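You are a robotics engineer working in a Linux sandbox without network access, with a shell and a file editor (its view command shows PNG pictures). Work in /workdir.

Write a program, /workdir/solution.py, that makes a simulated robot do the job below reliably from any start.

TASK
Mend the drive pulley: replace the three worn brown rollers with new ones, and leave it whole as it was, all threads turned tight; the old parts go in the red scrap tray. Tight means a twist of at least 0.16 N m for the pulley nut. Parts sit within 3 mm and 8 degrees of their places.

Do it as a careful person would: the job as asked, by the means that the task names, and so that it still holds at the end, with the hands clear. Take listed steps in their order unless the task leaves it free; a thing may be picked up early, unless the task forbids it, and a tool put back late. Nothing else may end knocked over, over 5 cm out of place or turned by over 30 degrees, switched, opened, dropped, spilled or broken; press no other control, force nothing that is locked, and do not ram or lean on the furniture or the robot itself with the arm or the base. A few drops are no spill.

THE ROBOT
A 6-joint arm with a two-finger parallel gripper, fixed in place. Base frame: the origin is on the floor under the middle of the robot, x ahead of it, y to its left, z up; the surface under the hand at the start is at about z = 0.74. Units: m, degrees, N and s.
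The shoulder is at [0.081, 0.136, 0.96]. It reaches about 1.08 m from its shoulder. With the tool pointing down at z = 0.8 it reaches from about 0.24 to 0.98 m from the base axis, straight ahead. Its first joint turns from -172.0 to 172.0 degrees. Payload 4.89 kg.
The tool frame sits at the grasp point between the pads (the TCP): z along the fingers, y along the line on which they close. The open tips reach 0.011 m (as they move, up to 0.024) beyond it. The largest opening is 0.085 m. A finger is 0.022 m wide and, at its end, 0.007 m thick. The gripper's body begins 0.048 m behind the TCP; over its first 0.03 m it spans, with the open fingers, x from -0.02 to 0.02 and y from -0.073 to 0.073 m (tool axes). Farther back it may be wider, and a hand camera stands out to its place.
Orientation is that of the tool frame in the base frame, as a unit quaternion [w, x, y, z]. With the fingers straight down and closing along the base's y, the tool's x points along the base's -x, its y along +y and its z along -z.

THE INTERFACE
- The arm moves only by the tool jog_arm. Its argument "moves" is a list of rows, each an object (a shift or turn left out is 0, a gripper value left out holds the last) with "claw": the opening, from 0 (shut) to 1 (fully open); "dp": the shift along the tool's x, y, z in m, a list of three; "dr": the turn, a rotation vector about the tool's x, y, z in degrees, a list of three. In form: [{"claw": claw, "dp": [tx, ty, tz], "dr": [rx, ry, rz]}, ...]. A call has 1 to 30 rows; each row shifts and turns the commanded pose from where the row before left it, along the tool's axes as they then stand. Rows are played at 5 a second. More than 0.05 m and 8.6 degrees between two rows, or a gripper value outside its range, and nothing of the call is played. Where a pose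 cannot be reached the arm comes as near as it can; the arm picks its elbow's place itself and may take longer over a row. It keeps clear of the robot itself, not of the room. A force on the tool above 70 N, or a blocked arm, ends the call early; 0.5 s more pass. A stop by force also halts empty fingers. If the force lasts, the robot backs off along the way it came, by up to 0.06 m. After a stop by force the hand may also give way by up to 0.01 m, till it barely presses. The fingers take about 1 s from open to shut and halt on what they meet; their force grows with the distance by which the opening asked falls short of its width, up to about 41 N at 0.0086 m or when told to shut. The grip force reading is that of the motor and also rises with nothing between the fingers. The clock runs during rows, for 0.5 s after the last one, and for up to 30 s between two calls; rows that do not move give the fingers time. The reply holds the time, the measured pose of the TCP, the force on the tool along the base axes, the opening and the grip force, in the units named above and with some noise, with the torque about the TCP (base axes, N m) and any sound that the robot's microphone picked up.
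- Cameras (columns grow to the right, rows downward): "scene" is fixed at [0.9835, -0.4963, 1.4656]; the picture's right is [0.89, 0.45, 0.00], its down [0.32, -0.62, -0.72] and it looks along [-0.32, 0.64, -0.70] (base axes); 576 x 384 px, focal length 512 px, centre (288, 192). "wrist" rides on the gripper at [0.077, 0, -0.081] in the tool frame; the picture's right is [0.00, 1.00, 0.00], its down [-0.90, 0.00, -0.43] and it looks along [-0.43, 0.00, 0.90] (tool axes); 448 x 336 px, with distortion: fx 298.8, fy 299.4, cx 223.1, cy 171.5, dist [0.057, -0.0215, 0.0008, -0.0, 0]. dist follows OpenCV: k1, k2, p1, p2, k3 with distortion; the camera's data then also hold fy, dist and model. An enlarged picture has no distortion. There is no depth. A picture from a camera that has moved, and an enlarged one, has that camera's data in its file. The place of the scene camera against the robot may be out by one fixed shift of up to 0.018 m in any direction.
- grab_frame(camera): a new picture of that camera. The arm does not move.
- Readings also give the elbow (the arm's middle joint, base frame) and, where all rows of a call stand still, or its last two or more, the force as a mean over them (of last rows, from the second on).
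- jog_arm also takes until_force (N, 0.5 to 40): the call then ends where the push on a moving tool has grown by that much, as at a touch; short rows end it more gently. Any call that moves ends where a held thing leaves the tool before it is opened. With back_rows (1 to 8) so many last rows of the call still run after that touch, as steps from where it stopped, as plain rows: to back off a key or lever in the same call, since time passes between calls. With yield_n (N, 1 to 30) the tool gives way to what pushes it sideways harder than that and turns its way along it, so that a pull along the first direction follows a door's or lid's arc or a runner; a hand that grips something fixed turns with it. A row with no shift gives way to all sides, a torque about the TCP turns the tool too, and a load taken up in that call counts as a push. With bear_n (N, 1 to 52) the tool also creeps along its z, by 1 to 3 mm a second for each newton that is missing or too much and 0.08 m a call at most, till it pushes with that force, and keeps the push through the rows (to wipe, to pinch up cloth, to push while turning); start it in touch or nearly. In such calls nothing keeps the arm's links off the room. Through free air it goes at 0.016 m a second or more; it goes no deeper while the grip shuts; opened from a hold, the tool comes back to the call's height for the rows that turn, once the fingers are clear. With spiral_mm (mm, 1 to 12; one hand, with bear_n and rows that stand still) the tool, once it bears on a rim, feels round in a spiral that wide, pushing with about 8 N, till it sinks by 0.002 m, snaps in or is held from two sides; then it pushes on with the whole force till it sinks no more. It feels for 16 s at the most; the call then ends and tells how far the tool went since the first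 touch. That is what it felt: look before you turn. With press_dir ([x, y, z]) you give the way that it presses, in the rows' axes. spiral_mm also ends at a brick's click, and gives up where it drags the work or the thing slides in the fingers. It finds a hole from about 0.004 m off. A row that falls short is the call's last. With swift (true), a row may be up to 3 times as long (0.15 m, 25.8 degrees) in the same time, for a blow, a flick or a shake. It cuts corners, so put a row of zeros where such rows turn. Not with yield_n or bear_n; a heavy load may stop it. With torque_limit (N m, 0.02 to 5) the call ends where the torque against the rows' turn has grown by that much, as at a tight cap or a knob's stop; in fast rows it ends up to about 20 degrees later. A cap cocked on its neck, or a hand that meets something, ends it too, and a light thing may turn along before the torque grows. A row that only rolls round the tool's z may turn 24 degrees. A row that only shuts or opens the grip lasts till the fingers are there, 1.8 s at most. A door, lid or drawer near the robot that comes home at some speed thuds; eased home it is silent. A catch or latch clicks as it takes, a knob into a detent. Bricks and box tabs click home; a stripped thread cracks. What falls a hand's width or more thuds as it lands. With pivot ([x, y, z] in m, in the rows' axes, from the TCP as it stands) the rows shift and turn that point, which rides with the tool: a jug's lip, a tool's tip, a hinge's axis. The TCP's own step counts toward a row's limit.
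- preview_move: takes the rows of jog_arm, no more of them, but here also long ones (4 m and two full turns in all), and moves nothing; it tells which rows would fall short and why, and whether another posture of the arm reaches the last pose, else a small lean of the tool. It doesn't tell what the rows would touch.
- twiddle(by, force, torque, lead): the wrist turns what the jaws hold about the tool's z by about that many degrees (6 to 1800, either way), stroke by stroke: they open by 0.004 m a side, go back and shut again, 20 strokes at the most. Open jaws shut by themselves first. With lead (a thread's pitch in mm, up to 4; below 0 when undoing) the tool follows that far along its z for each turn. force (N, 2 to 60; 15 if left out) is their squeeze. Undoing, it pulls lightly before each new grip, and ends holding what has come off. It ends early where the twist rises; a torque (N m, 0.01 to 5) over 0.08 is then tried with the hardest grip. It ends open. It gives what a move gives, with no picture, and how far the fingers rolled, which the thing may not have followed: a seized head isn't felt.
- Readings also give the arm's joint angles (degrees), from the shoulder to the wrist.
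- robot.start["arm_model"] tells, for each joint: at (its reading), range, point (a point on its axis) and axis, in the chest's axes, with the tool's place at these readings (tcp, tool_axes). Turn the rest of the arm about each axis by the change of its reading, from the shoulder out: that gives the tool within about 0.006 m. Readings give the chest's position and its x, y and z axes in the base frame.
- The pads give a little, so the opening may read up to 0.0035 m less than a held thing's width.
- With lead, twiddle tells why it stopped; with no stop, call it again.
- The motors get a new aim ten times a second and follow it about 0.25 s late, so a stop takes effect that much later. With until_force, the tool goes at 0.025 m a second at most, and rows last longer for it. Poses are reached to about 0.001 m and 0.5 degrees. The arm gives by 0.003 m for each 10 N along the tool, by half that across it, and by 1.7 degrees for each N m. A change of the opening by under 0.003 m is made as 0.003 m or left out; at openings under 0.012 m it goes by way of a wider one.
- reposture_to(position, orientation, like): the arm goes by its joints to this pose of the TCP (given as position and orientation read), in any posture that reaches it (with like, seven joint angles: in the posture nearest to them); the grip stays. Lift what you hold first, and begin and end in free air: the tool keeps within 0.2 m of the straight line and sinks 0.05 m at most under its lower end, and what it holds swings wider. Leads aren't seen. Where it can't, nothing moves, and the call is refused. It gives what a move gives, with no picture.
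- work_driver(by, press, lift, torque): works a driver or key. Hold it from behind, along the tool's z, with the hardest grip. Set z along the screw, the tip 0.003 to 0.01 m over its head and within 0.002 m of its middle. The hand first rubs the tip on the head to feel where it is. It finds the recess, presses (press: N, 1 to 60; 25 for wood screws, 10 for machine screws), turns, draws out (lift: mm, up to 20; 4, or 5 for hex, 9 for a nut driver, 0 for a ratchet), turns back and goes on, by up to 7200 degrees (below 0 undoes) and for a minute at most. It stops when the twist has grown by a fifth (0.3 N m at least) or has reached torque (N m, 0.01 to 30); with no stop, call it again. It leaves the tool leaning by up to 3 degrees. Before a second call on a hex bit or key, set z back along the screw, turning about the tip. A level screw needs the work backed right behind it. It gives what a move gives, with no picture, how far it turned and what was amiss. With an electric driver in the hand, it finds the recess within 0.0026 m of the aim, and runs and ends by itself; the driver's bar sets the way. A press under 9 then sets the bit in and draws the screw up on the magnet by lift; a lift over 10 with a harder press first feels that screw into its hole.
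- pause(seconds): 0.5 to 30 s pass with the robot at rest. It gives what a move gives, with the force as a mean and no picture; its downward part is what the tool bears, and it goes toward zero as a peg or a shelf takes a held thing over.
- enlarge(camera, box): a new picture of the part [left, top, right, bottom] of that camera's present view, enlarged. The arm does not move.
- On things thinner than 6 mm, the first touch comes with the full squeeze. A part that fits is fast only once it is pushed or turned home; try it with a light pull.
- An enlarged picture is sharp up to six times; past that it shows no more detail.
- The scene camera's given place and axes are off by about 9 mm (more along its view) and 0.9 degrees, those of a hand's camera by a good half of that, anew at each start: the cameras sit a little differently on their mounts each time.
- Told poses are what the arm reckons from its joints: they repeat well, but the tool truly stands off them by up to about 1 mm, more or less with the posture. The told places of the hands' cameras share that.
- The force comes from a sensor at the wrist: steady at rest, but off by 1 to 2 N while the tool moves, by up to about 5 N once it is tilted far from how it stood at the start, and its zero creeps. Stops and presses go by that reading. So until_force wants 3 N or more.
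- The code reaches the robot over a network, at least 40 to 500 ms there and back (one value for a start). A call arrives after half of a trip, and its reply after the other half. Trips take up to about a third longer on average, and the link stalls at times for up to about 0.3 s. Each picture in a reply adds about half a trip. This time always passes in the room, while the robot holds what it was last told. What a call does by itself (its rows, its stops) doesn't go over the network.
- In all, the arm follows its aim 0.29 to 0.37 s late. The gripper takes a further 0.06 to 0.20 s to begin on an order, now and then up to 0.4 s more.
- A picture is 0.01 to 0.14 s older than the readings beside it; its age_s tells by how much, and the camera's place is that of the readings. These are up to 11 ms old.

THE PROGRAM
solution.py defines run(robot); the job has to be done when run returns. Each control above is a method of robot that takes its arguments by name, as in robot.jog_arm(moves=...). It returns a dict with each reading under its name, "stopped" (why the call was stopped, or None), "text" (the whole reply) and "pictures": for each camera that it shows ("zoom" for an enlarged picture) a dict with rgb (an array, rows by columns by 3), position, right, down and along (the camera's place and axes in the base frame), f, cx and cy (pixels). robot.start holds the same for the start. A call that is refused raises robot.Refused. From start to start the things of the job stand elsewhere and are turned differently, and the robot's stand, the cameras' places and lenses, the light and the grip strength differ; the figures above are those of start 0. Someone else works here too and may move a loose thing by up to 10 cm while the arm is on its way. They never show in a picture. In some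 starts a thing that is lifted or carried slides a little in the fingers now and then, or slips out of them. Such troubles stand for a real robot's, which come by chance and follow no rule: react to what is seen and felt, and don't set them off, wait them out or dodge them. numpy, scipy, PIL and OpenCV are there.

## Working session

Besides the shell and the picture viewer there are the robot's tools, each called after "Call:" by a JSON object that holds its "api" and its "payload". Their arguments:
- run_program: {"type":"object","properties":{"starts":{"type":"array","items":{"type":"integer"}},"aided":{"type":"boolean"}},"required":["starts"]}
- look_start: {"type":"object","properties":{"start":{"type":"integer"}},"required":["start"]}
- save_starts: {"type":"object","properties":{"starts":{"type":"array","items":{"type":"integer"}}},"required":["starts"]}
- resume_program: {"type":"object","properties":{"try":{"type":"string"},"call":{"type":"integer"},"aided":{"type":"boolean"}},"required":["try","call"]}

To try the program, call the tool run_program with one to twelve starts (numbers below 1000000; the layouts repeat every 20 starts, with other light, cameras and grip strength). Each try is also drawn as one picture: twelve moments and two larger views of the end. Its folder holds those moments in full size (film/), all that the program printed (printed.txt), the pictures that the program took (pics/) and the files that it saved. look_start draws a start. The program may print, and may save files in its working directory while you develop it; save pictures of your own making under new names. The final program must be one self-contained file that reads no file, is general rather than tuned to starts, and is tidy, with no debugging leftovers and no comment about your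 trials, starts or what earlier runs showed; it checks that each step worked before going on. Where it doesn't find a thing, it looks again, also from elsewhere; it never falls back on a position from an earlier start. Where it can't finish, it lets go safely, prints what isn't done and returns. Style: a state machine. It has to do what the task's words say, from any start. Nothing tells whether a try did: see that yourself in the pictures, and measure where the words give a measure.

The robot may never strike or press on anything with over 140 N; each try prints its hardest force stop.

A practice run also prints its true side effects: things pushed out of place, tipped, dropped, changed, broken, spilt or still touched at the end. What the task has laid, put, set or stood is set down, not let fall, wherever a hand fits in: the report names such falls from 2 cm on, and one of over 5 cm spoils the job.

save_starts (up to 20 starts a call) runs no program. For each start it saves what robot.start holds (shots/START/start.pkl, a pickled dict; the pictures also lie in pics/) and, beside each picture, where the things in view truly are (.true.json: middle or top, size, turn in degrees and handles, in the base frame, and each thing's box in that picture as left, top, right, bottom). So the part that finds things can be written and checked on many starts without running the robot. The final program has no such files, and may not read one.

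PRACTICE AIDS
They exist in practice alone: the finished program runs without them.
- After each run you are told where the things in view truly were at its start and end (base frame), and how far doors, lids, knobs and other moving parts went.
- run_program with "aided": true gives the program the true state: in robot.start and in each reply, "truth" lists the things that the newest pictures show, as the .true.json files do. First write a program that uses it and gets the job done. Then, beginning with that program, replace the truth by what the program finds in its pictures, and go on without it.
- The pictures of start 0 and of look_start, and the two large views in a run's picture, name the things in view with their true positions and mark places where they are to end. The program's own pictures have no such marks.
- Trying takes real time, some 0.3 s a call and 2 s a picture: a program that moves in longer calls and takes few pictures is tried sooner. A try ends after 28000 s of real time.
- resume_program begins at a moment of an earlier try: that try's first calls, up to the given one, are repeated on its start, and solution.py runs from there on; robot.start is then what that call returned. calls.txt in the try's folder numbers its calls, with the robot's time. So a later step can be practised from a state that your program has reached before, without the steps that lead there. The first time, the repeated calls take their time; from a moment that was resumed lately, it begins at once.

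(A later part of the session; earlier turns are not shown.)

Call:
{"api": "run_program", "payload": {"starts": [73550,73551,73552,73553,73554,73555,73556,73557,73558,73559]}}

```text
start 73550: the program ran to its end; ended at 596 s after 309 calls; force stops 0; side effects: none; picture: runs/046_start73550/film.png
truly, at the start (base frame, m): new blue roller middle [0.56, -0.126, 0.756], turned 172.0 degrees; new blue roller middle [0.553, -0.169, 0.756], turned 172.0 degrees; new blue roller middle [0.547, -0.213, 0.756], turned 172.0 degrees; ramp plate middle [0.545, -0.37, 0.804], turned -90.0 degrees; spacer ring middle [0.545, -0.37, 0.817], turned -90.0 degrees; pulley nut middle [0.545, -0.37, 0.829], turned -90.0 degrees; red scrap tray top [0.564, -0.528, 0.744], turned -71.0 degrees
truly, at the end (base frame, m): ramp plate middle [0.544, -0.37, 0.804], turned -90.0 degrees; worn brown roller middle [0.546, -0.533, 0.754], turned -60.0 degrees; worn brown roller middle [0.537, -0.506, 0.754], turned -60.0 degrees; worn brown roller middle [0.572, -0.494, 0.754], turned 120.0 degrees; red scrap tray top [0.564, -0.528, 0.744], turned -71.0 degrees; red scrap tray middle [0.564, -0.528, 0.754], turned -71.0 degrees; roller board middle [0.642, -0.182, 0.745], turned -98.0 degrees
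Done: the worn rollers are in the tray, the new ones are in, and the nut has 0.30 N m.

start 73551: the program ran to its end; ended at 553 s after 311 calls; force stops 0; side effects: none; picture: runs/046_start73551/film.png
truly, at the start (base frame, m): new blue roller middle [0.535, -0.268, 0.756], turned -175.0 degrees; new blue roller middle [0.539, -0.312, 0.756], turned -175.0 degrees; new blue roller middle [0.543, -0.355, 0.756], turned -175.0 degrees; ramp plate middle [0.545, -0.47, 0.804], turned -90.0 degrees; spacer ring middle [0.545, -0.47, 0.817], turned -90.0 degrees; pulley nut middle [0.545, -0.47, 0.829], turned -90.0 degrees; red scrap tray top [0.531, -0.623, 0.744], turned -73.0 degrees
truly, at the end (base frame, m): ramp plate middle [0.544, -0.47, 0.804], turned -90.0 degrees; pulley nut middle [0.545, -0.47, 0.829], turned 71.0 degrees; worn brown roller middle [0.521, -0.658, 0.754], turned -60.0 degrees; worn brown roller middle [0.505, -0.6, 0.754], turned -60.0 degrees; worn brown roller middle [0.539, -0.59, 0.754], turned 120.0 degrees; red scrap tray top [0.531, -0.623, 0.744], turned -73.0 degrees; red scrap tray middle [0.531, -0.623, 0.754], turned -73.0 degrees; roller board middle [0.628, -0.303, 0.745], turned -85.0 degrees
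Done: the worn rollers are in the tray, the new ones are in, and the nut has 0.32 N m.

start 73552: the program ran to its end; ended at 555 s after 312 calls; force stops 0; side effects: none; picture: runs/046_start73552/film.png
truly, at the start (base frame, m): new blue roller middle [0.629, 0.225, 0.756], turned -115.0 degrees; new blue roller middle [0.669, 0.206, 0.756], turned -115.0 degrees; new blue roller middle [0.709, 0.188, 0.756], turned -115.0 degrees; ramp plate middle [0.682, 0.088, 0.804], turned -45.0 degrees; spacer ring middle [0.682, 0.088, 0.817], turned -45.0 degrees; pulley nut middle [0.682, 0.088, 0.829], turned -45.0 degrees; red scrap tray top [0.799, -0.05, 0.744], turned -11.0 degrees; brass thumb nut middle [0.513, 0.375, 0.764], turned -45.0 degrees; brass thumb nut middle [0.477, 0.411, 0.764], turned -45.0 degrees; brass thumb nut middle [0.442, 0.446, 0.764], turned -45.0 degrees; brass thumb nut middle [0.477, 0.482, 0.764], turned -45.0 degrees; pressure gauge middle [0.531, 0.489, 0.77], turned -45.0 degrees; nut board middle [0.508, 0.443, 0.748], turned -45.0 degrees; yellow air inlet middle [0.573, 0.446, 0.766], turned -45.0 degrees; roller board middle [0.706, 0.288, 0.745], turned -25.0 degrees; blue test plate middle [0.612, 0.551, 0.754], turned -45.0 degrees
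truly, at the end (base frame, m): ramp plate middle [0.682, 0.088, 0.804], turned -46.0 degrees; worn brown roller middle [0.764, -0.06, 0.754], turned -30.0 degrees; worn brown roller middle [0.774, -0.023, 0.754], turned 30.0 degrees; worn brown roller middle [0.794, -0.065, 0.754], turned 150.0 degrees; red scrap tray top [0.799, -0.05, 0.744], turned -11.0 degrees; red scrap tray middle [0.799, -0.05, 0.754], turned -11.0 degrees; roller board middle [0.706, 0.288, 0.745], turned -25.0 degrees
Done: the worn rollers are in the tray, the new ones are in, and the nut has 0.41 N m.

start 73553: the program ran to its end; ended at 665 s after 311 calls; force stops 0; side effects: none; picture: runs/046_start73553/film.png
truly, at the start (base frame, m): new blue roller middle [0.673, -0.225, 0.756], turned 179.0 degrees; new blue roller middle [0.672, -0.269, 0.756], turned 179.0 degrees; new blue roller middle [0.671, -0.313, 0.756], turned 179.0 degrees; ramp plate middle [0.695, -0.42, 0.804], turned -90.0 degrees; spacer ring middle [0.695, -0.42, 0.817], turned -90.0 degrees; pulley nut middle [0.695, -0.42, 0.829], turned -90.0 degrees; red scrap tray top [0.749, -0.621, 0.744], turned -108.0 degrees; roller board middle [0.762, -0.271, 0.745], turned -91.0 degrees
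truly, at the end (base frame, m): ramp plate middle [0.695, -0.42, 0.804], turned -91.0 degrees; worn brown roller middle [0.779, -0.6, 0.754], turned -60.0 degrees; worn brown roller middle [0.741, -0.585, 0.754], turned -60.0 degrees; worn brown roller middle [0.731, -0.618, 0.754], turned 90.0 degrees; red scrap tray top [0.749, -0.621, 0.744], turned -108.0 degrees; red scrap tray middle [0.749, -0.621, 0.754], turned -108.0 degrees; roller board middle [0.763, -0.271, 0.745], turned -91.0 degrees
Done: the worn rollers are in the tray, the new ones are in, and the nut has 0.30 N m.

start 73554: the program ran to its end; ended at 619 s after 327 calls; force stops 0; side effects: none; picture: runs/046_start73554/film.png
truly, at the start (base frame, m): new blue roller middle [0.565, -0.166, 0.756], turned 175.0 degrees; new blue roller middle [0.561, -0.21, 0.756], turned 175.0 degrees; new blue roller middle [0.558, -0.254, 0.756], turned 175.0 degrees; ramp plate middle [0.545, -0.42, 0.804], turned -90.0 degrees; spacer ring middle [0.545, -0.42, 0.817], turned -90.0 degrees; pulley nut middle [0.545, -0.42, 0.829], turned -90.0 degrees; red scrap tray top [0.574, -0.612, 0.744], turned -68.0 degrees; brass thumb nut middle [0.628, 0.003, 0.764], turned -90.0 degrees; brass thumb nut middle [0.628, -0.047, 0.764], turned -90.0 degrees; brass thumb nut middle [0.678, 0.003, 0.764], turned -90.0 degrees; brass thumb nut middle [0.628, -0.097, 0.764], turned -90.0 degrees; pressure gauge middle [0.721, -0.03, 0.77], turned -90.0 degrees; nut board middle [0.673, -0.046, 0.748], turned -90.0 degrees; yellow air inlet middle [0.721, -0.09, 0.766], turned -90.0 degrees; small lapped valve middle [0.674, 0.335, 0.78], turned -90.0 degrees; valve block middle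 [0.648, 0.365, 0.756], turned -90.0 degrees
truly, at the end (base frame, m): ramp plate middle [0.544, -0.42, 0.804], turned -90.0 degrees; spacer ring middle [0.545, -0.419, 0.817], turned -90.0 degrees; pulley nut middle [0.545, -0.42, 0.829], turned 70.0 degrees; worn brown roller middle [0.568, -0.647, 0.754], turned -60.0 degrees; worn brown roller middle [0.548, -0.592, 0.754], turned -60.0 degrees; worn brown roller middle [0.58, -0.578, 0.754], turned 120.0 degrees; red scrap tray top [0.574, -0.612, 0.744], turned -68.0 degrees; red scrap tray middle [0.574, -0.612, 0.754], turned -68.0 degrees
The ramp plate has slipped out of the fingers and will be taken anew.
Done: the worn rollers are in the tray, the new ones are in, and the nut has 0.30 N m.

start 73555: the program ran to its end; ended at 646 s after 315 calls; force stops 0; side effects: none; picture: runs/046_start73555/film.png
truly, at the start (base frame, m): new blue roller middle [0.575, 0.29, 0.756], turned -123.0 degrees; new blue roller middle [0.612, 0.266, 0.756], turned -123.0 degrees; new blue roller middle [0.649, 0.243, 0.756], turned -123.0 degrees; white roller middle [0.745, 0.129, 0.786], turned -105.0 degrees; ramp plate middle [0.753, 0.159, 0.804], turned -45.0 degrees; spacer ring middle [0.753, 0.159, 0.817], turned -45.0 degrees; pulley nut middle [0.753, 0.159, 0.829], turned -45.0 degrees; worn brown roller middle [0.775, 0.137, 0.786], turned -45.0 degrees; red scrap tray top [0.695, 0.05, 0.744], turned -36.0 degrees; red scrap tray middle [0.695, 0.05, 0.754], turned -36.0 degrees; roller board middle [0.661, 0.342, 0.745], turned -33.0 degrees; brass thumb nut middle [0.583, 0.446, 0.764], turned -45.0 degrees; brass thumb nut middle [0.548, 0.482, 0.764], turned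 -45.0 degrees; yellow air inlet middle [0.644, 0.517, 0.766], turned -45.0 degrees; brass thumb nut middle [0.513, 0.517, 0.764], turned -45.0 degrees
truly, at the end (base frame, m): new blue roller middle [0.775, 0.137, 0.786], turned 136.0 degrees; white roller middle [0.745, 0.129, 0.786], turned -105.0 degrees; ramp plate middle [0.753, 0.159, 0.804], turned -46.0 degrees; spacer ring middle [0.753, 0.159, 0.817], turned -63.0 degrees; pulley nut middle [0.753, 0.159, 0.829], turned 173.0 degrees; worn brown roller middle [0.712, 0.04, 0.754], turned 155.0 degrees; worn brown roller middle [0.682, 0.084, 0.754], turned 30.0 degrees; worn brown roller middle [0.656, 0.053, 0.754], turned -180.0 degrees; red scrap tray top [0.695, 0.05, 0.744], turned -36.0 degrees; red scrap tray middle [0.695, 0.05, 0.754], turned -36.0 degrees; roller board middle [0.661, 0.342, 0.745], turned -33.0 degrees
Done: the worn rollers are in the tray, the new ones are in, and the nut has 0.37 N m.

start 73556: the program ran to its end; ended at 562 s after 307 calls; force stops 0; side effects: none; picture: runs/046_start73556/film.png
truly, at the start (base frame, m): new blue roller middle [0.554, -0.337, 0.756], turned -149.0 degrees; new blue roller middle [0.577, -0.375, 0.756], turned -149.0 degrees; new blue roller middle [0.6, -0.413, 0.756], turned -149.0 degrees; ramp plate middle [0.495, -0.47, 0.804], turned -90.0 degrees; spacer ring middle [0.495, -0.47, 0.817], turned -90.0 degrees; pulley nut middle [0.495, -0.47, 0.829], turned -90.0 degrees; worn brown roller middle [0.468, -0.454, 0.786], turned 150.0 degrees; red scrap tray top [0.554, -0.613, 0.744], turned -56.0 degrees
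truly, at the end (base frame, m): ramp plate middle [0.495, -0.469, 0.804], turned -90.0 degrees; spacer ring middle [0.495, -0.47, 0.817], turned -89.0 degrees; pulley nut middle [0.495, -0.47, 0.829], turned 71.0 degrees; worn brown roller middle [0.538, -0.621, 0.754], turned -60.0 degrees; worn brown roller middle [0.521, -0.595, 0.754], turned -60.0 degrees; worn brown roller middle [0.553, -0.578, 0.754], turned 120.0 degrees; red scrap tray top [0.554, -0.613, 0.744], turned -56.0 degrees; red scrap tray middle [0.554, -0.613, 0.754], turned -56.0 degrees; roller board middle [0.654, -0.329, 0.745], turned -59.0 degrees; drive pulley leaflet middle [0.952, -0.515, 0.873], turned -103.0 degrees
Done: the worn rollers are in the tray, the new ones are in, and the nut has 0.32 N m.

start 73557: the program ran to its end; ended at 637 s after 328 calls; force stops 0; side effects: none; picture: runs/046_start73557/film.png
truly, at the start (base frame, m): new blue roller middle [0.781, -0.417, 0.756], turned -176.0 degrees; new blue roller middle [0.785, -0.461, 0.756], turned -176.0 degrees; new blue roller middle [0.788, -0.505, 0.756], turned -176.0 degrees; white roller middle [0.722, -0.536, 0.786], turned -30.0 degrees; white roller middle [0.668, -0.536, 0.786], turned -150.0 degrees; ramp plate middle [0.695, -0.52, 0.804], turned -90.0 degrees; spacer ring middle [0.695, -0.52, 0.817], turned -90.0 degrees; pulley nut middle [0.695, -0.52, 0.829], turned -90.0 degrees; worn brown roller middle [0.695, -0.551, 0.786], turned -90.0 degrees; red scrap tray top [0.764, -0.68, 0.744], turned -105.0 degrees
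truly, at the end (base frame, m): new blue roller middle [0.695, -0.551, 0.786], turned 90.0 degrees; white roller middle [0.722, -0.536, 0.786], turned -30.0 degrees; white roller middle [0.668, -0.536, 0.786], turned -150.0 degrees; ramp plate middle [0.695, -0.52, 0.804], turned -90.0 degrees; spacer ring middle [0.695, -0.52, 0.817], turned -90.0 degrees; pulley nut middle [0.695, -0.52, 0.829], turned 73.0 degrees; worn brown roller middle [0.741, -0.706, 0.754], turned 90.0 degrees; worn brown roller middle [0.758, -0.646, 0.754], turned -60.0 degrees; worn brown roller middle [0.748, -0.677, 0.754], turned 90.0 degrees; red scrap tray top [0.764, -0.681, 0.744], turned -105.0 degrees; red scrap tray middle [0.764, -0.681, 0.754], turned -105.0 degrees; roller board middle [0.874, -0.454, 0.745], turned -86.0 degrees
Done: the worn rollers are in the tray, the new ones are in, and the nut has 0.30 N m.

start 73558: the program ran to its end; ended at 584 s after 309 calls; force stops 0; side effects: none; picture: runs/046_start73558/film.png
truly, at the start (base frame, m): new blue roller middle [0.295, -0.629, 0.756], turned 125.0 degrees; new blue roller middle [0.259, -0.655, 0.756], turned 125.0 degrees; new blue roller middle [0.223, -0.68, 0.756], turned 125.0 degrees; ramp plate middle [0.123, -0.788, 0.804], turned -135.0 degrees; spacer ring middle [0.124, -0.788, 0.817], turned -135.0 degrees; pulley nut middle [0.124, -0.788, 0.829], turned -135.0 degrees; red scrap tray top [0.034, -0.919, 0.744], turned -120.0 degrees
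truly, at the end (base frame, m): ramp plate middle [0.123, -0.789, 0.804], turned -135.0 degrees; spacer ring middle [0.123, -0.789, 0.817], turned -120.0 degrees; pulley nut middle [0.124, -0.788, 0.829], turned 25.0 degrees; worn brown roller middle [0.017, -0.914, 0.754], turned -90.0 degrees; worn brown roller middle [0.034, -0.881, 0.754], turned -90.0 degrees; worn brown roller middle [0.064, -0.899, 0.754], turned 120.0 degrees; red scrap tray top [0.034, -0.919, 0.744], turned -120.0 degrees; red scrap tray middle [0.034, -0.919, 0.754], turned -120.0 degrees; roller board middle [0.311, -0.728, 0.745], turned -145.0 degrees
Done: the worn rollers are in the tray, the new ones are in, and the nut has 0.31 N m.

start 73559: the program ran to its end; ended at 615 s after 314 calls; force stops 0; side effects: none; picture: runs/046_start73559/film.png
truly, at the start (base frame, m): new blue roller middle [0.537, -0.166, 0.756], turned 170.0 degrees; new blue roller middle [0.53, -0.21, 0.756], turned 170.0 degrees; new blue roller middle [0.522, -0.253, 0.756], turned 170.0 degrees; white roller middle [0.518, -0.386, 0.786], turned -150.0 degrees; ramp plate middle [0.545, -0.37, 0.804], turned -90.0 degrees; spacer ring middle [0.545, -0.37, 0.817], turned -90.0 degrees; pulley nut middle [0.545, -0.37, 0.829], turned -90.0 degrees; red scrap tray top [0.602, -0.538, 0.744], turned -72.0 degrees
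truly, at the end (base frame, m): ramp plate middle [0.545, -0.37, 0.804], turned -90.0 degrees; spacer ring middle [0.545, -0.369, 0.817], turned -90.0 degrees; pulley nut middle [0.545, -0.37, 0.829], turned 70.0 degrees; worn brown roller middle [0.621, -0.535, 0.754], turned -60.0 degrees; worn brown roller middle [0.578, -0.516, 0.754], turned -60.0 degrees; worn brown roller middle [0.611, -0.504, 0.754], turned 120.0 degrees; red scrap tray top [0.602, -0.538, 0.744], turned -72.0 degrees; red scrap tray middle [0.602, -0.538, 0.754], turned -72.0 degrees; roller board middle [0.618, -0.225, 0.745], turned -100.0 degrees
Done: the worn rollers are in the tray, the new ones are in, and the nut has 0.31 N m.
```

Call:
{"api": "run_program", "payload": {"starts": [84920,84921,84922,84923,84924,84925,84926,84927,84928,84929]}}

```text
start 84920: the program ran to its end; ended at 558 s after 311 calls; force stops 0; side effects: none; picture: runs/047_start84920/film.png
truly, at the start (base frame, m): new blue roller middle [0.526, 0.21, 0.756], turned -140.0 degrees; new blue roller middle [0.554, 0.176, 0.756], turned -140.0 degrees; new blue roller middle [0.582, 0.142, 0.756], turned -140.0 degrees; ramp plate middle [0.647, 0.053, 0.804], turned -45.0 degrees; spacer ring middle [0.647, 0.053, 0.817], turned -45.0 degrees; pulley nut middle [0.647, 0.053, 0.829], turned -45.0 degrees; red scrap tray top [0.77, -0.112, 0.744], turned -29.0 degrees; brass thumb nut middle [0.442, 0.375, 0.764], turned -45.0 degrees; brass thumb nut middle [0.407, 0.411, 0.764], turned -45.0 degrees; brass thumb nut middle [0.477, 0.34, 0.764], turned -45.0 degrees; brass thumb nut middle [0.442, 0.446, 0.764], turned -45.0 degrees; pressure gauge middle [0.496, 0.453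, 0.77], turned -45.0 degrees; nut board middle [0.473, 0.408, 0.748], turned -45.0 degrees; yellow air inlet middle [0.538, 0.411, 0.766], turned -45.0 degrees
truly, at the end (base frame, m): ramp plate middle [0.647, 0.052, 0.804], turned -45.0 degrees; spacer ring middle [0.647, 0.053, 0.817], turned -31.0 degrees; pulley nut middle [0.647, 0.053, 0.829], turned 112.0 degrees; worn brown roller middle [0.735, -0.114, 0.754], turned -30.0 degrees; worn brown roller middle [0.753, -0.083, 0.754], turned -30.0 degrees; worn brown roller middle [0.791, -0.145, 0.754], turned 150.0 degrees; red scrap tray top [0.77, -0.112, 0.744], turned -29.0 degrees; red scrap tray middle [0.77, -0.112, 0.754], turned -29.0 degrees
Done: the worn rollers are in the tray, the new ones are in, and the nut has 0.37 N m.

start 84921: the program ran to its end; ended at 609 s after 315 calls; force stops 0; side effects: none; picture: runs/047_start84921/film.png
truly, at the start (base frame, m): new blue roller middle [0.752, -0.333, 0.756], turned 180.0 degrees; new blue roller middle [0.751, -0.377, 0.756], turned 180.0 degrees; new blue roller middle [0.751, -0.421, 0.756], turned 180.0 degrees; white roller middle [0.618, -0.535, 0.786], turned -150.0 degrees; ramp plate middle [0.645, -0.52, 0.804], turned -90.0 degrees; spacer ring middle [0.645, -0.52, 0.817], turned -90.0 degrees; pulley nut middle [0.645, -0.52, 0.829], turned -90.0 degrees; worn brown roller middle [0.645, -0.551, 0.786], turned -90.0 degrees; red scrap tray top [0.738, -0.659, 0.744], turned -90.0 degrees
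truly, at the end (base frame, m): new blue roller middle [0.645, -0.551, 0.786], turned 90.0 degrees; white roller middle [0.618, -0.535, 0.786], turned -150.0 degrees; ramp plate middle [0.646, -0.519, 0.804], turned -90.0 degrees; spacer ring middle [0.645, -0.519, 0.817], turned -91.0 degrees; pulley nut middle [0.645, -0.52, 0.829], turned 68.0 degrees; worn brown roller middle [0.72, -0.694, 0.754], turned -60.0 degrees; worn brown roller middle [0.719, -0.629, 0.754], turned -60.0 degrees; worn brown roller middle [0.757, -0.627, 0.754], turned 180.0 degrees; red scrap tray top [0.738, -0.659, 0.744], turned -90.0 degrees; red scrap tray middle [0.738, -0.659, 0.754], turned -90.0 degrees; roller board middle [0.841, -0.377, 0.745], turned -90.0 degrees; drive pulley leaflet middle [1.092, -0.523, 0.873], turned -94.0 degrees
Done: the worn rollers are in the tray, the new ones are in, and the nut has 0.34 N m.

start 84922: the program ran to its end; ended at 601 s after 329 calls; force stops 0; side effects: none; picture: runs/047_start84922/film.png
truly, at the start (base frame, m): new blue roller middle [0.557, -0.354, 0.756], turned -176.0 degrees; new blue roller middle [0.56, -0.398, 0.756], turned -176.0 degrees; new blue roller middle [0.563, -0.442, 0.756], turned -176.0 degrees; ramp plate middle [0.545, -0.57, 0.804], turned -90.0 degrees; spacer ring middle [0.545, -0.57, 0.817], turned -90.0 degrees; pulley nut middle [0.545, -0.57, 0.829], turned -90.0 degrees; red scrap tray top [0.596, -0.742, 0.744], turned -117.0 degrees; brass thumb nut middle [0.628, -0.197, 0.764], turned -90.0 degrees; brass thumb nut middle [0.628, -0.247, 0.764], turned -90.0 degrees; brass thumb nut middle [0.628, -0.147, 0.764], turned -90.0 degrees; brass thumb nut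 middle [0.678, -0.147, 0.764], turned -90.0 degrees; pressure gauge middle [0.721, -0.18, 0.77], turned -90.0 degrees; nut board middle [0.673, -0.196, 0.748], turned -90.0 degrees; yellow air inlet middle [0.721, -0.24, 0.766], turned -90.0 degrees; roller board middle [0.649, -0.391, 0.745], turned -86.0 degrees
truly, at the end (base frame, m): ramp plate middle [0.545, -0.57, 0.804], turned -90.0 degrees; spacer ring middle [0.545, -0.57, 0.817], turned -91.0 degrees; pulley nut middle [0.545, -0.57, 0.829], turned 71.0 degrees; worn brown roller middle [0.566, -0.765, 0.754], turned -90.0 degrees; worn brown roller middle [0.594, -0.704, 0.754], turned -60.0 degrees; worn brown roller middle [0.58, -0.732, 0.754], turned 90.0 degrees; red scrap tray top [0.596, -0.742, 0.744], turned -117.0 degrees; red scrap tray middle [0.596, -0.742, 0.754], turned -117.0 degrees; roller board middle [0.649, -0.391, 0.745], turned -86.0 degrees
The ramp plate has slipped out of the fingers and will be taken anew.
The ramp plate has slipped out of the fingers and will be taken anew.
Done: the worn rollers are in the tray, the new ones are in, and the nut has 0.31 N m.

start 84923: the program ran to its end; ended at 630 s after 314 calls; force stops 0; side effects: none; picture: runs/047_start84923/film.png
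truly, at the start (base frame, m): new blue roller middle [0.591, -0.255, 0.756], turned -180.0 degrees; new blue roller middle [0.591, -0.299, 0.756], turned -180.0 degrees; new blue roller middle [0.591, -0.343, 0.756], turned -180.0 degrees; ramp plate middle [0.495, -0.42, 0.804], turned -90.0 degrees; spacer ring middle [0.495, -0.42, 0.817], turned -90.0 degrees; pulley nut middle [0.495, -0.42, 0.829], turned -90.0 degrees; red scrap tray top [0.541, -0.564, 0.744], turned -74.0 degrees; red scrap tray middle [0.541, -0.564, 0.754], turned -74.0 degrees
truly, at the end (base frame, m): ramp plate middle [0.495, -0.42, 0.804], turned -91.0 degrees; spacer ring middle [0.495, -0.42, 0.817], turned -90.0 degrees; pulley nut middle [0.495, -0.42, 0.829], turned 72.0 degrees; worn brown roller middle [0.523, -0.569, 0.754], turned -60.0 degrees; worn brown roller middle [0.514, -0.537, 0.754], turned -60.0 degrees; worn brown roller middle [0.551, -0.531, 0.754], turned 120.0 degrees; red scrap tray top [0.541, -0.564, 0.744], turned -74.0 degrees; red scrap tray middle [0.541, -0.564, 0.754], turned -74.0 degrees; roller board middle [0.681, -0.299, 0.745], turned -90.0 degrees; drive pulley leaflet middle [0.945, -0.485, 0.873], turned -88.0 degrees
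Done: the worn rollers are in the tray, the new ones are in, and the nut has 0.29 N m.

start 84924: the program ran to its end; ended at 65 s after 21 calls; force stops 0; side effects: none; picture: runs/047_start84924/film.png
truly, at the start (base frame, m): new blue roller middle [0.708, -0.349, 0.756], turned 149.0 degrees; new blue roller middle [0.685, -0.386, 0.756], turned 149.0 degrees; new blue roller middle [0.662, -0.424, 0.756], turned 149.0 degrees; ramp plate middle [0.645, -0.57, 0.804], turned -90.0 degrees; spacer ring middle [0.645, -0.57, 0.817], turned -90.0 degrees; pulley nut middle [0.645, -0.57, 0.829], turned -90.0 degrees; red scrap tray top [0.617, -0.768, 0.744], turned -68.0 degrees; brass thumb nut middle [0.728, -0.147, 0.764], turned -90.0 degrees; brass thumb nut middle [0.728, -0.197, 0.764], turned -90.0 degrees; brass thumb nut middle [0.728, -0.247, 0.764], turned -90.0 degrees; brass thumb nut middle [0.778, -0.147, 0.764], turned -90.0 degrees; pressure gauge middle [0.821, -0.18, 0.77], turned -90.0 degrees; nut board middle [0.773, -0.196, 0.748], turned -90.0 degrees
truly, at the end (base frame, m): new blue roller middle [0.685, -0.386, 0.756], turned 149.0 degrees; new blue roller middle [0.662, -0.424, 0.756], turned 149.0 degrees; ramp plate middle [0.645, -0.57, 0.804], turned -90.0 degrees; spacer ring middle [0.645, -0.57, 0.817], turned -90.0 degrees; pulley nut middle [0.645, -0.57, 0.829], turned -90.0 degrees; red scrap tray top [0.617, -0.768, 0.744], turned -68.0 degrees; roller board middle [0.762, -0.433, 0.745], turned -121.0 degrees; red scrap tray middle [0.617, -0.768, 0.754], turned -68.0 degrees; brass thumb nut middle [0.728, -0.247, 0.764], turned -90.0 degrees; brass thumb nut middle [0.728, -0.197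, 0.764], turned -90.0 degrees
Not finished: there is no room on the mat for the ramp plate.
Stages not done: open the pulley; change the rollers; close the pulley and tighten its nut
Steps left of the first of them: pulley nut to the mat; spacer ring to the mat; ramp plate to the mat

start 84925: the program ran to its end; ended at 610 s after 312 calls; force stops 0; side effects: none; picture: runs/047_start84925/film.png
truly, at the start (base frame, m): new blue roller middle [0.568, -0.173, 0.756], turned 163.0 degrees; new blue roller middle [0.555, -0.215, 0.756], turned 163.0 degrees; new blue roller middle [0.542, -0.257, 0.756], turned 163.0 degrees; ramp plate middle [0.545, -0.37, 0.804], turned -90.0 degrees; spacer ring middle [0.545, -0.37, 0.817], turned -90.0 degrees; pulley nut middle [0.545, -0.37, 0.829], turned -90.0 degrees; red scrap tray top [0.479, -0.52, 0.744], turned -54.0 degrees; roller board middle [0.641, -0.242, 0.745], turned -107.0 degrees; brass thumb nut middle [0.628, -0.047, 0.764], turned -90.0 degrees
truly, at the end (base frame, m): ramp plate middle [0.545, -0.37, 0.804], turned -91.0 degrees; worn brown roller middle [0.464, -0.533, 0.754], turned -60.0 degrees; worn brown roller middle [0.445, -0.503, 0.754], turned -60.0 degrees; worn brown roller middle [0.473, -0.482, 0.754], turned 120.0 degrees; red scrap tray top [0.479, -0.52, 0.744], turned -54.0 degrees; red scrap tray middle [0.479, -0.52, 0.754], turned -54.0 degrees; roller board middle [0.641, -0.242, 0.745], turned -107.0 degrees
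Done: the worn rollers are in the tray, the new ones are in, and the nut has 0.39 N m.

start 84926: the program ran to its end; ended at 564 s after 309 calls; force stops 0; side effects: none; picture: runs/047_start84926/film.png
truly, at the start (base frame, m): new blue roller middle [0.752, -0.405, 0.756], turned -170.0 degrees; new blue roller middle [0.76, -0.448, 0.756], turned -170.0 degrees; new blue roller middle [0.768, -0.492, 0.756], turned -170.0 degrees; ramp plate middle [0.645, -0.52, 0.804], turned -90.0 degrees; spacer ring middle [0.645, -0.52, 0.817], turned -90.0 degrees; pulley nut middle [0.645, -0.52, 0.829], turned -90.0 degrees; red scrap tray top [0.594, -0.358, 0.744], turned -59.0 degrees; red scrap tray middle [0.594, -0.358, 0.754], turned -59.0 degrees; brass thumb nut middle [0.728, -0.197, 0.764], turned -90.0 degrees; brass thumb nut middle [0.728, -0.147, 0.764], turned -90.0 degrees
truly, at the end (base frame, m): ramp plate middle [0.644, -0.52, 0.804], turned -91.0 degrees; spacer ring middle [0.645, -0.52, 0.817], turned -91.0 degrees; pulley nut middle [0.645, -0.52, 0.829], turned 69.0 degrees; worn brown roller middle [0.58, -0.37, 0.754], turned -60.0 degrees; worn brown roller middle [0.56, -0.339, 0.754], turned -60.0 degrees; worn brown roller middle [0.591, -0.321, 0.754], turned 150.0 degrees; red scrap tray top [0.594, -0.358, 0.744], turned -59.0 degrees; red scrap tray middle [0.594, -0.358, 0.754], turned -59.0 degrees; brass thumb nut middle [0.728, -0.197, 0.764], turned -90.0 degrees; roller board middle [0.849, -0.433, 0.745], turned -80.0 degrees; brass thumb nut middle [0.728, -0.147, 0.764], turned -90.0 degrees; yellow air inlet middle [0.821, -0.19, 0.766], turned -90.0 degrees; nut board middle [0.773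, -0.146, 0.748], turned -90.0 degrees; pressure gauge middle [0.821, -0.13, 0.77], turned -90.0 degrees; blue test plate middle [0.922, -0.143, 0.754], turned -90.0 degrees
Done: the worn rollers are in the tray, the new ones are in, and the nut has 0.35 N m.

start 84927: the program ran to its end; ended at 678 s after 331 calls; force stops 0; side effects: none; picture: runs/047_start84927/film.png
truly, at the start (base frame, m): new blue roller middle [0.539, -0.279, 0.756], turned 176.0 degrees; new blue roller middle [0.536, -0.323, 0.756], turned 176.0 degrees; new blue roller middle [0.534, -0.367, 0.756], turned 176.0 degrees; white roller middle [0.518, -0.535, 0.786], turned -150.0 degrees; ramp plate middle [0.545, -0.52, 0.804], turned -90.0 degrees; spacer ring middle [0.545, -0.52, 0.817], turned -90.0 degrees; pulley nut middle [0.545, -0.52, 0.829], turned -90.0 degrees; worn brown roller middle [0.518, -0.504, 0.786], turned 150.0 degrees; red scrap tray top [0.499, -0.714, 0.744], turned -97.0 degrees
truly, at the end (base frame, m): ramp plate middle [0.545, -0.519, 0.804], turned -90.0 degrees; spacer ring middle [0.545, -0.519, 0.817], turned -77.0 degrees; pulley nut middle [0.545, -0.52, 0.829], turned 55.0 degrees; worn brown roller middle [0.483, -0.71, 0.754], turned -90.0 degrees; worn brown roller middle [0.487, -0.682, 0.754], turned -60.0 degrees; worn brown roller middle [0.52, -0.683, 0.754], turned 151.0 degrees; red scrap tray top [0.499, -0.714, 0.744], turned -97.0 degrees; red scrap tray middle [0.499, -0.714, 0.754], turned -97.0 degrees
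The new roller has slipped out of the fingers and will be taken anew.
The ramp plate has slipped out of the fingers and will be taken anew.
Done: the worn rollers are in the tray, the new ones are in, and the nut has 0.29 N m.

start 84928: the program ran to its end; ended at 588 s after 309 calls; force stops 0; side effects: none; picture: runs/047_start84928/film.png
truly, at the start (base frame, m): new blue roller middle [0.525, -0.357, 0.756], turned 150.0 degrees; new blue roller middle [0.503, -0.395, 0.756], turned 150.0 degrees; new blue roller middle [0.481, -0.433, 0.756], turned 150.0 degrees; ramp plate middle [0.495, -0.57, 0.804], turned -90.0 degrees; spacer ring middle [0.495, -0.57, 0.817], turned -90.0 degrees; pulley nut middle [0.495, -0.57, 0.829], turned -90.0 degrees; red scrap tray top [0.561, -0.747, 0.744], turned -89.0 degrees
truly, at the end (base frame, m): worn brown roller middle [0.544, -0.751, 0.754], turned -60.0 degrees; worn brown roller middle [0.541, -0.714, 0.754], turned 120.0 degrees; worn brown roller middle [0.577, -0.714, 0.754], turned 150.0 degrees; red scrap tray top [0.561, -0.747, 0.744], turned -89.0 degrees; red scrap tray middle [0.561, -0.747, 0.754], turned -89.0 degrees; roller board middle [0.581, -0.44, 0.745], turned -120.0 degrees; drive pulley leaflet middle [0.935, -0.594, 0.873], turned -97.0 degrees
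Done: the worn rollers are in the tray, the new ones are in, and the nut has 0.35 N m.

start 84929: the program ran to its end; ended at 588 s after 328 calls; force stops 0; side effects: none; picture: runs/047_start84929/film.png
truly, at the start (base frame, m): new blue roller middle [0.786, -0.233, 0.756], turned 152.0 degrees; new blue roller middle [0.765, -0.272, 0.756], turned 152.0 degrees; new blue roller middle [0.745, -0.311, 0.756], turned 152.0 degrees; white roller middle [0.618, -0.485, 0.786], turned -150.0 degrees; ramp plate middle [0.645, -0.47, 0.804], turned -90.0 degrees; spacer ring middle [0.645, -0.47, 0.817], turned -90.0 degrees; pulley nut middle [0.645, -0.47, 0.829], turned -90.0 degrees; worn brown roller middle [0.645, -0.501, 0.786], turned -90.0 degrees; red scrap tray top [0.643, -0.64, 0.744], turned -66.0 degrees; brass thumb nut middle [0.728, -0.097, 0.764], turned -90.0 degrees; brass thumb nut middle [0.728, -0.047, 0.764], turned -90.0 degrees; brass thumb nut middle [0.728, -0.147, 0.764], turned -90.0 degrees; brass thumb nut middle [0.778, -0.047, 0.764], turned -90.0 degrees; nut board middle [0.773, -0.096, 0.748], turned -90.0 degrees; pressure gauge middle [0.821, -0.08, 0.77], turned -90.0 degrees; yellow air inlet middle [0.821, -0.14, 0.766], turned -90.0 degrees
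truly, at the end (base frame, m): new blue roller middle [0.645, -0.501, 0.786], turned 90.0 degrees; white roller middle [0.618, -0.486, 0.786], turned -150.0 degrees; ramp plate middle [0.645, -0.47, 0.804], turned -91.0 degrees; spacer ring middle [0.645, -0.469, 0.817], turned -89.0 degrees; pulley nut middle [0.645, -0.47, 0.829], turned 69.0 degrees; worn brown roller middle [0.628, -0.65, 0.754], turned -60.0 degrees; worn brown roller middle [0.614, -0.616, 0.754], turned -60.0 degrees; worn brown roller middle [0.647, -0.604, 0.754], turned 120.0 degrees; red scrap tray top [0.643, -0.64, 0.744], turned -66.0 degrees; red scrap tray middle [0.643, -0.64, 0.754], turned -66.0 degrees; roller board middle [0.845, -0.314, 0.745], turned -118.0 degrees
The ramp plate has slipped out of the fingers and will be taken anew.
Done: the worn rollers are in the tray, the new ones are in, and the nut has 0.30 N m.
```

```bash
cd /workdir; ls; ls runs/047_start84924 runs/047_start84924/pics; cat runs/047_start84924/printed.txt; md5sum solution.py dev/final_045.py
```

```text
__pycache__
dev
main.py
pics
runs
shots
solution.py
src
src_v012
src_v014
src_v025
src_v028
src_v032
src_v037
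src_v040
src_v045
start0
runs/047_start84924:
calls.txt
film
film.png
pics
printed.txt
solution.py

runs/047_start84924/pics:
000_scene.json
000_scene.png
000_wrist.json
000_wrist.png
001_scene.json
001_scene.png
003_zoom.json
003_zoom.png
006_zoom.json
006_zoom.png
009_zoom.json
009_zoom.png
011_zoom.json
011_zoom.png
014_zoom.json
014_zoom.png
016_zoom.json
016_zoom.png
019_zoom.json
019_zoom.png
021_zoom.json
021_zoom.png
Not finished: there is no room on the mat for the ramp plate.
Stages not done: open the pulley; change the rollers; close the pulley and tighten its nut
Steps left of the first of them: pulley nut to the mat; spacer ring to the mat; ramp plate to the mat
67f04a02e4a0fea3b3de5fe61b164be9  solution.py
67f04a02e4a0fea3b3de5fe61b164be9  dev/final_045.py
```

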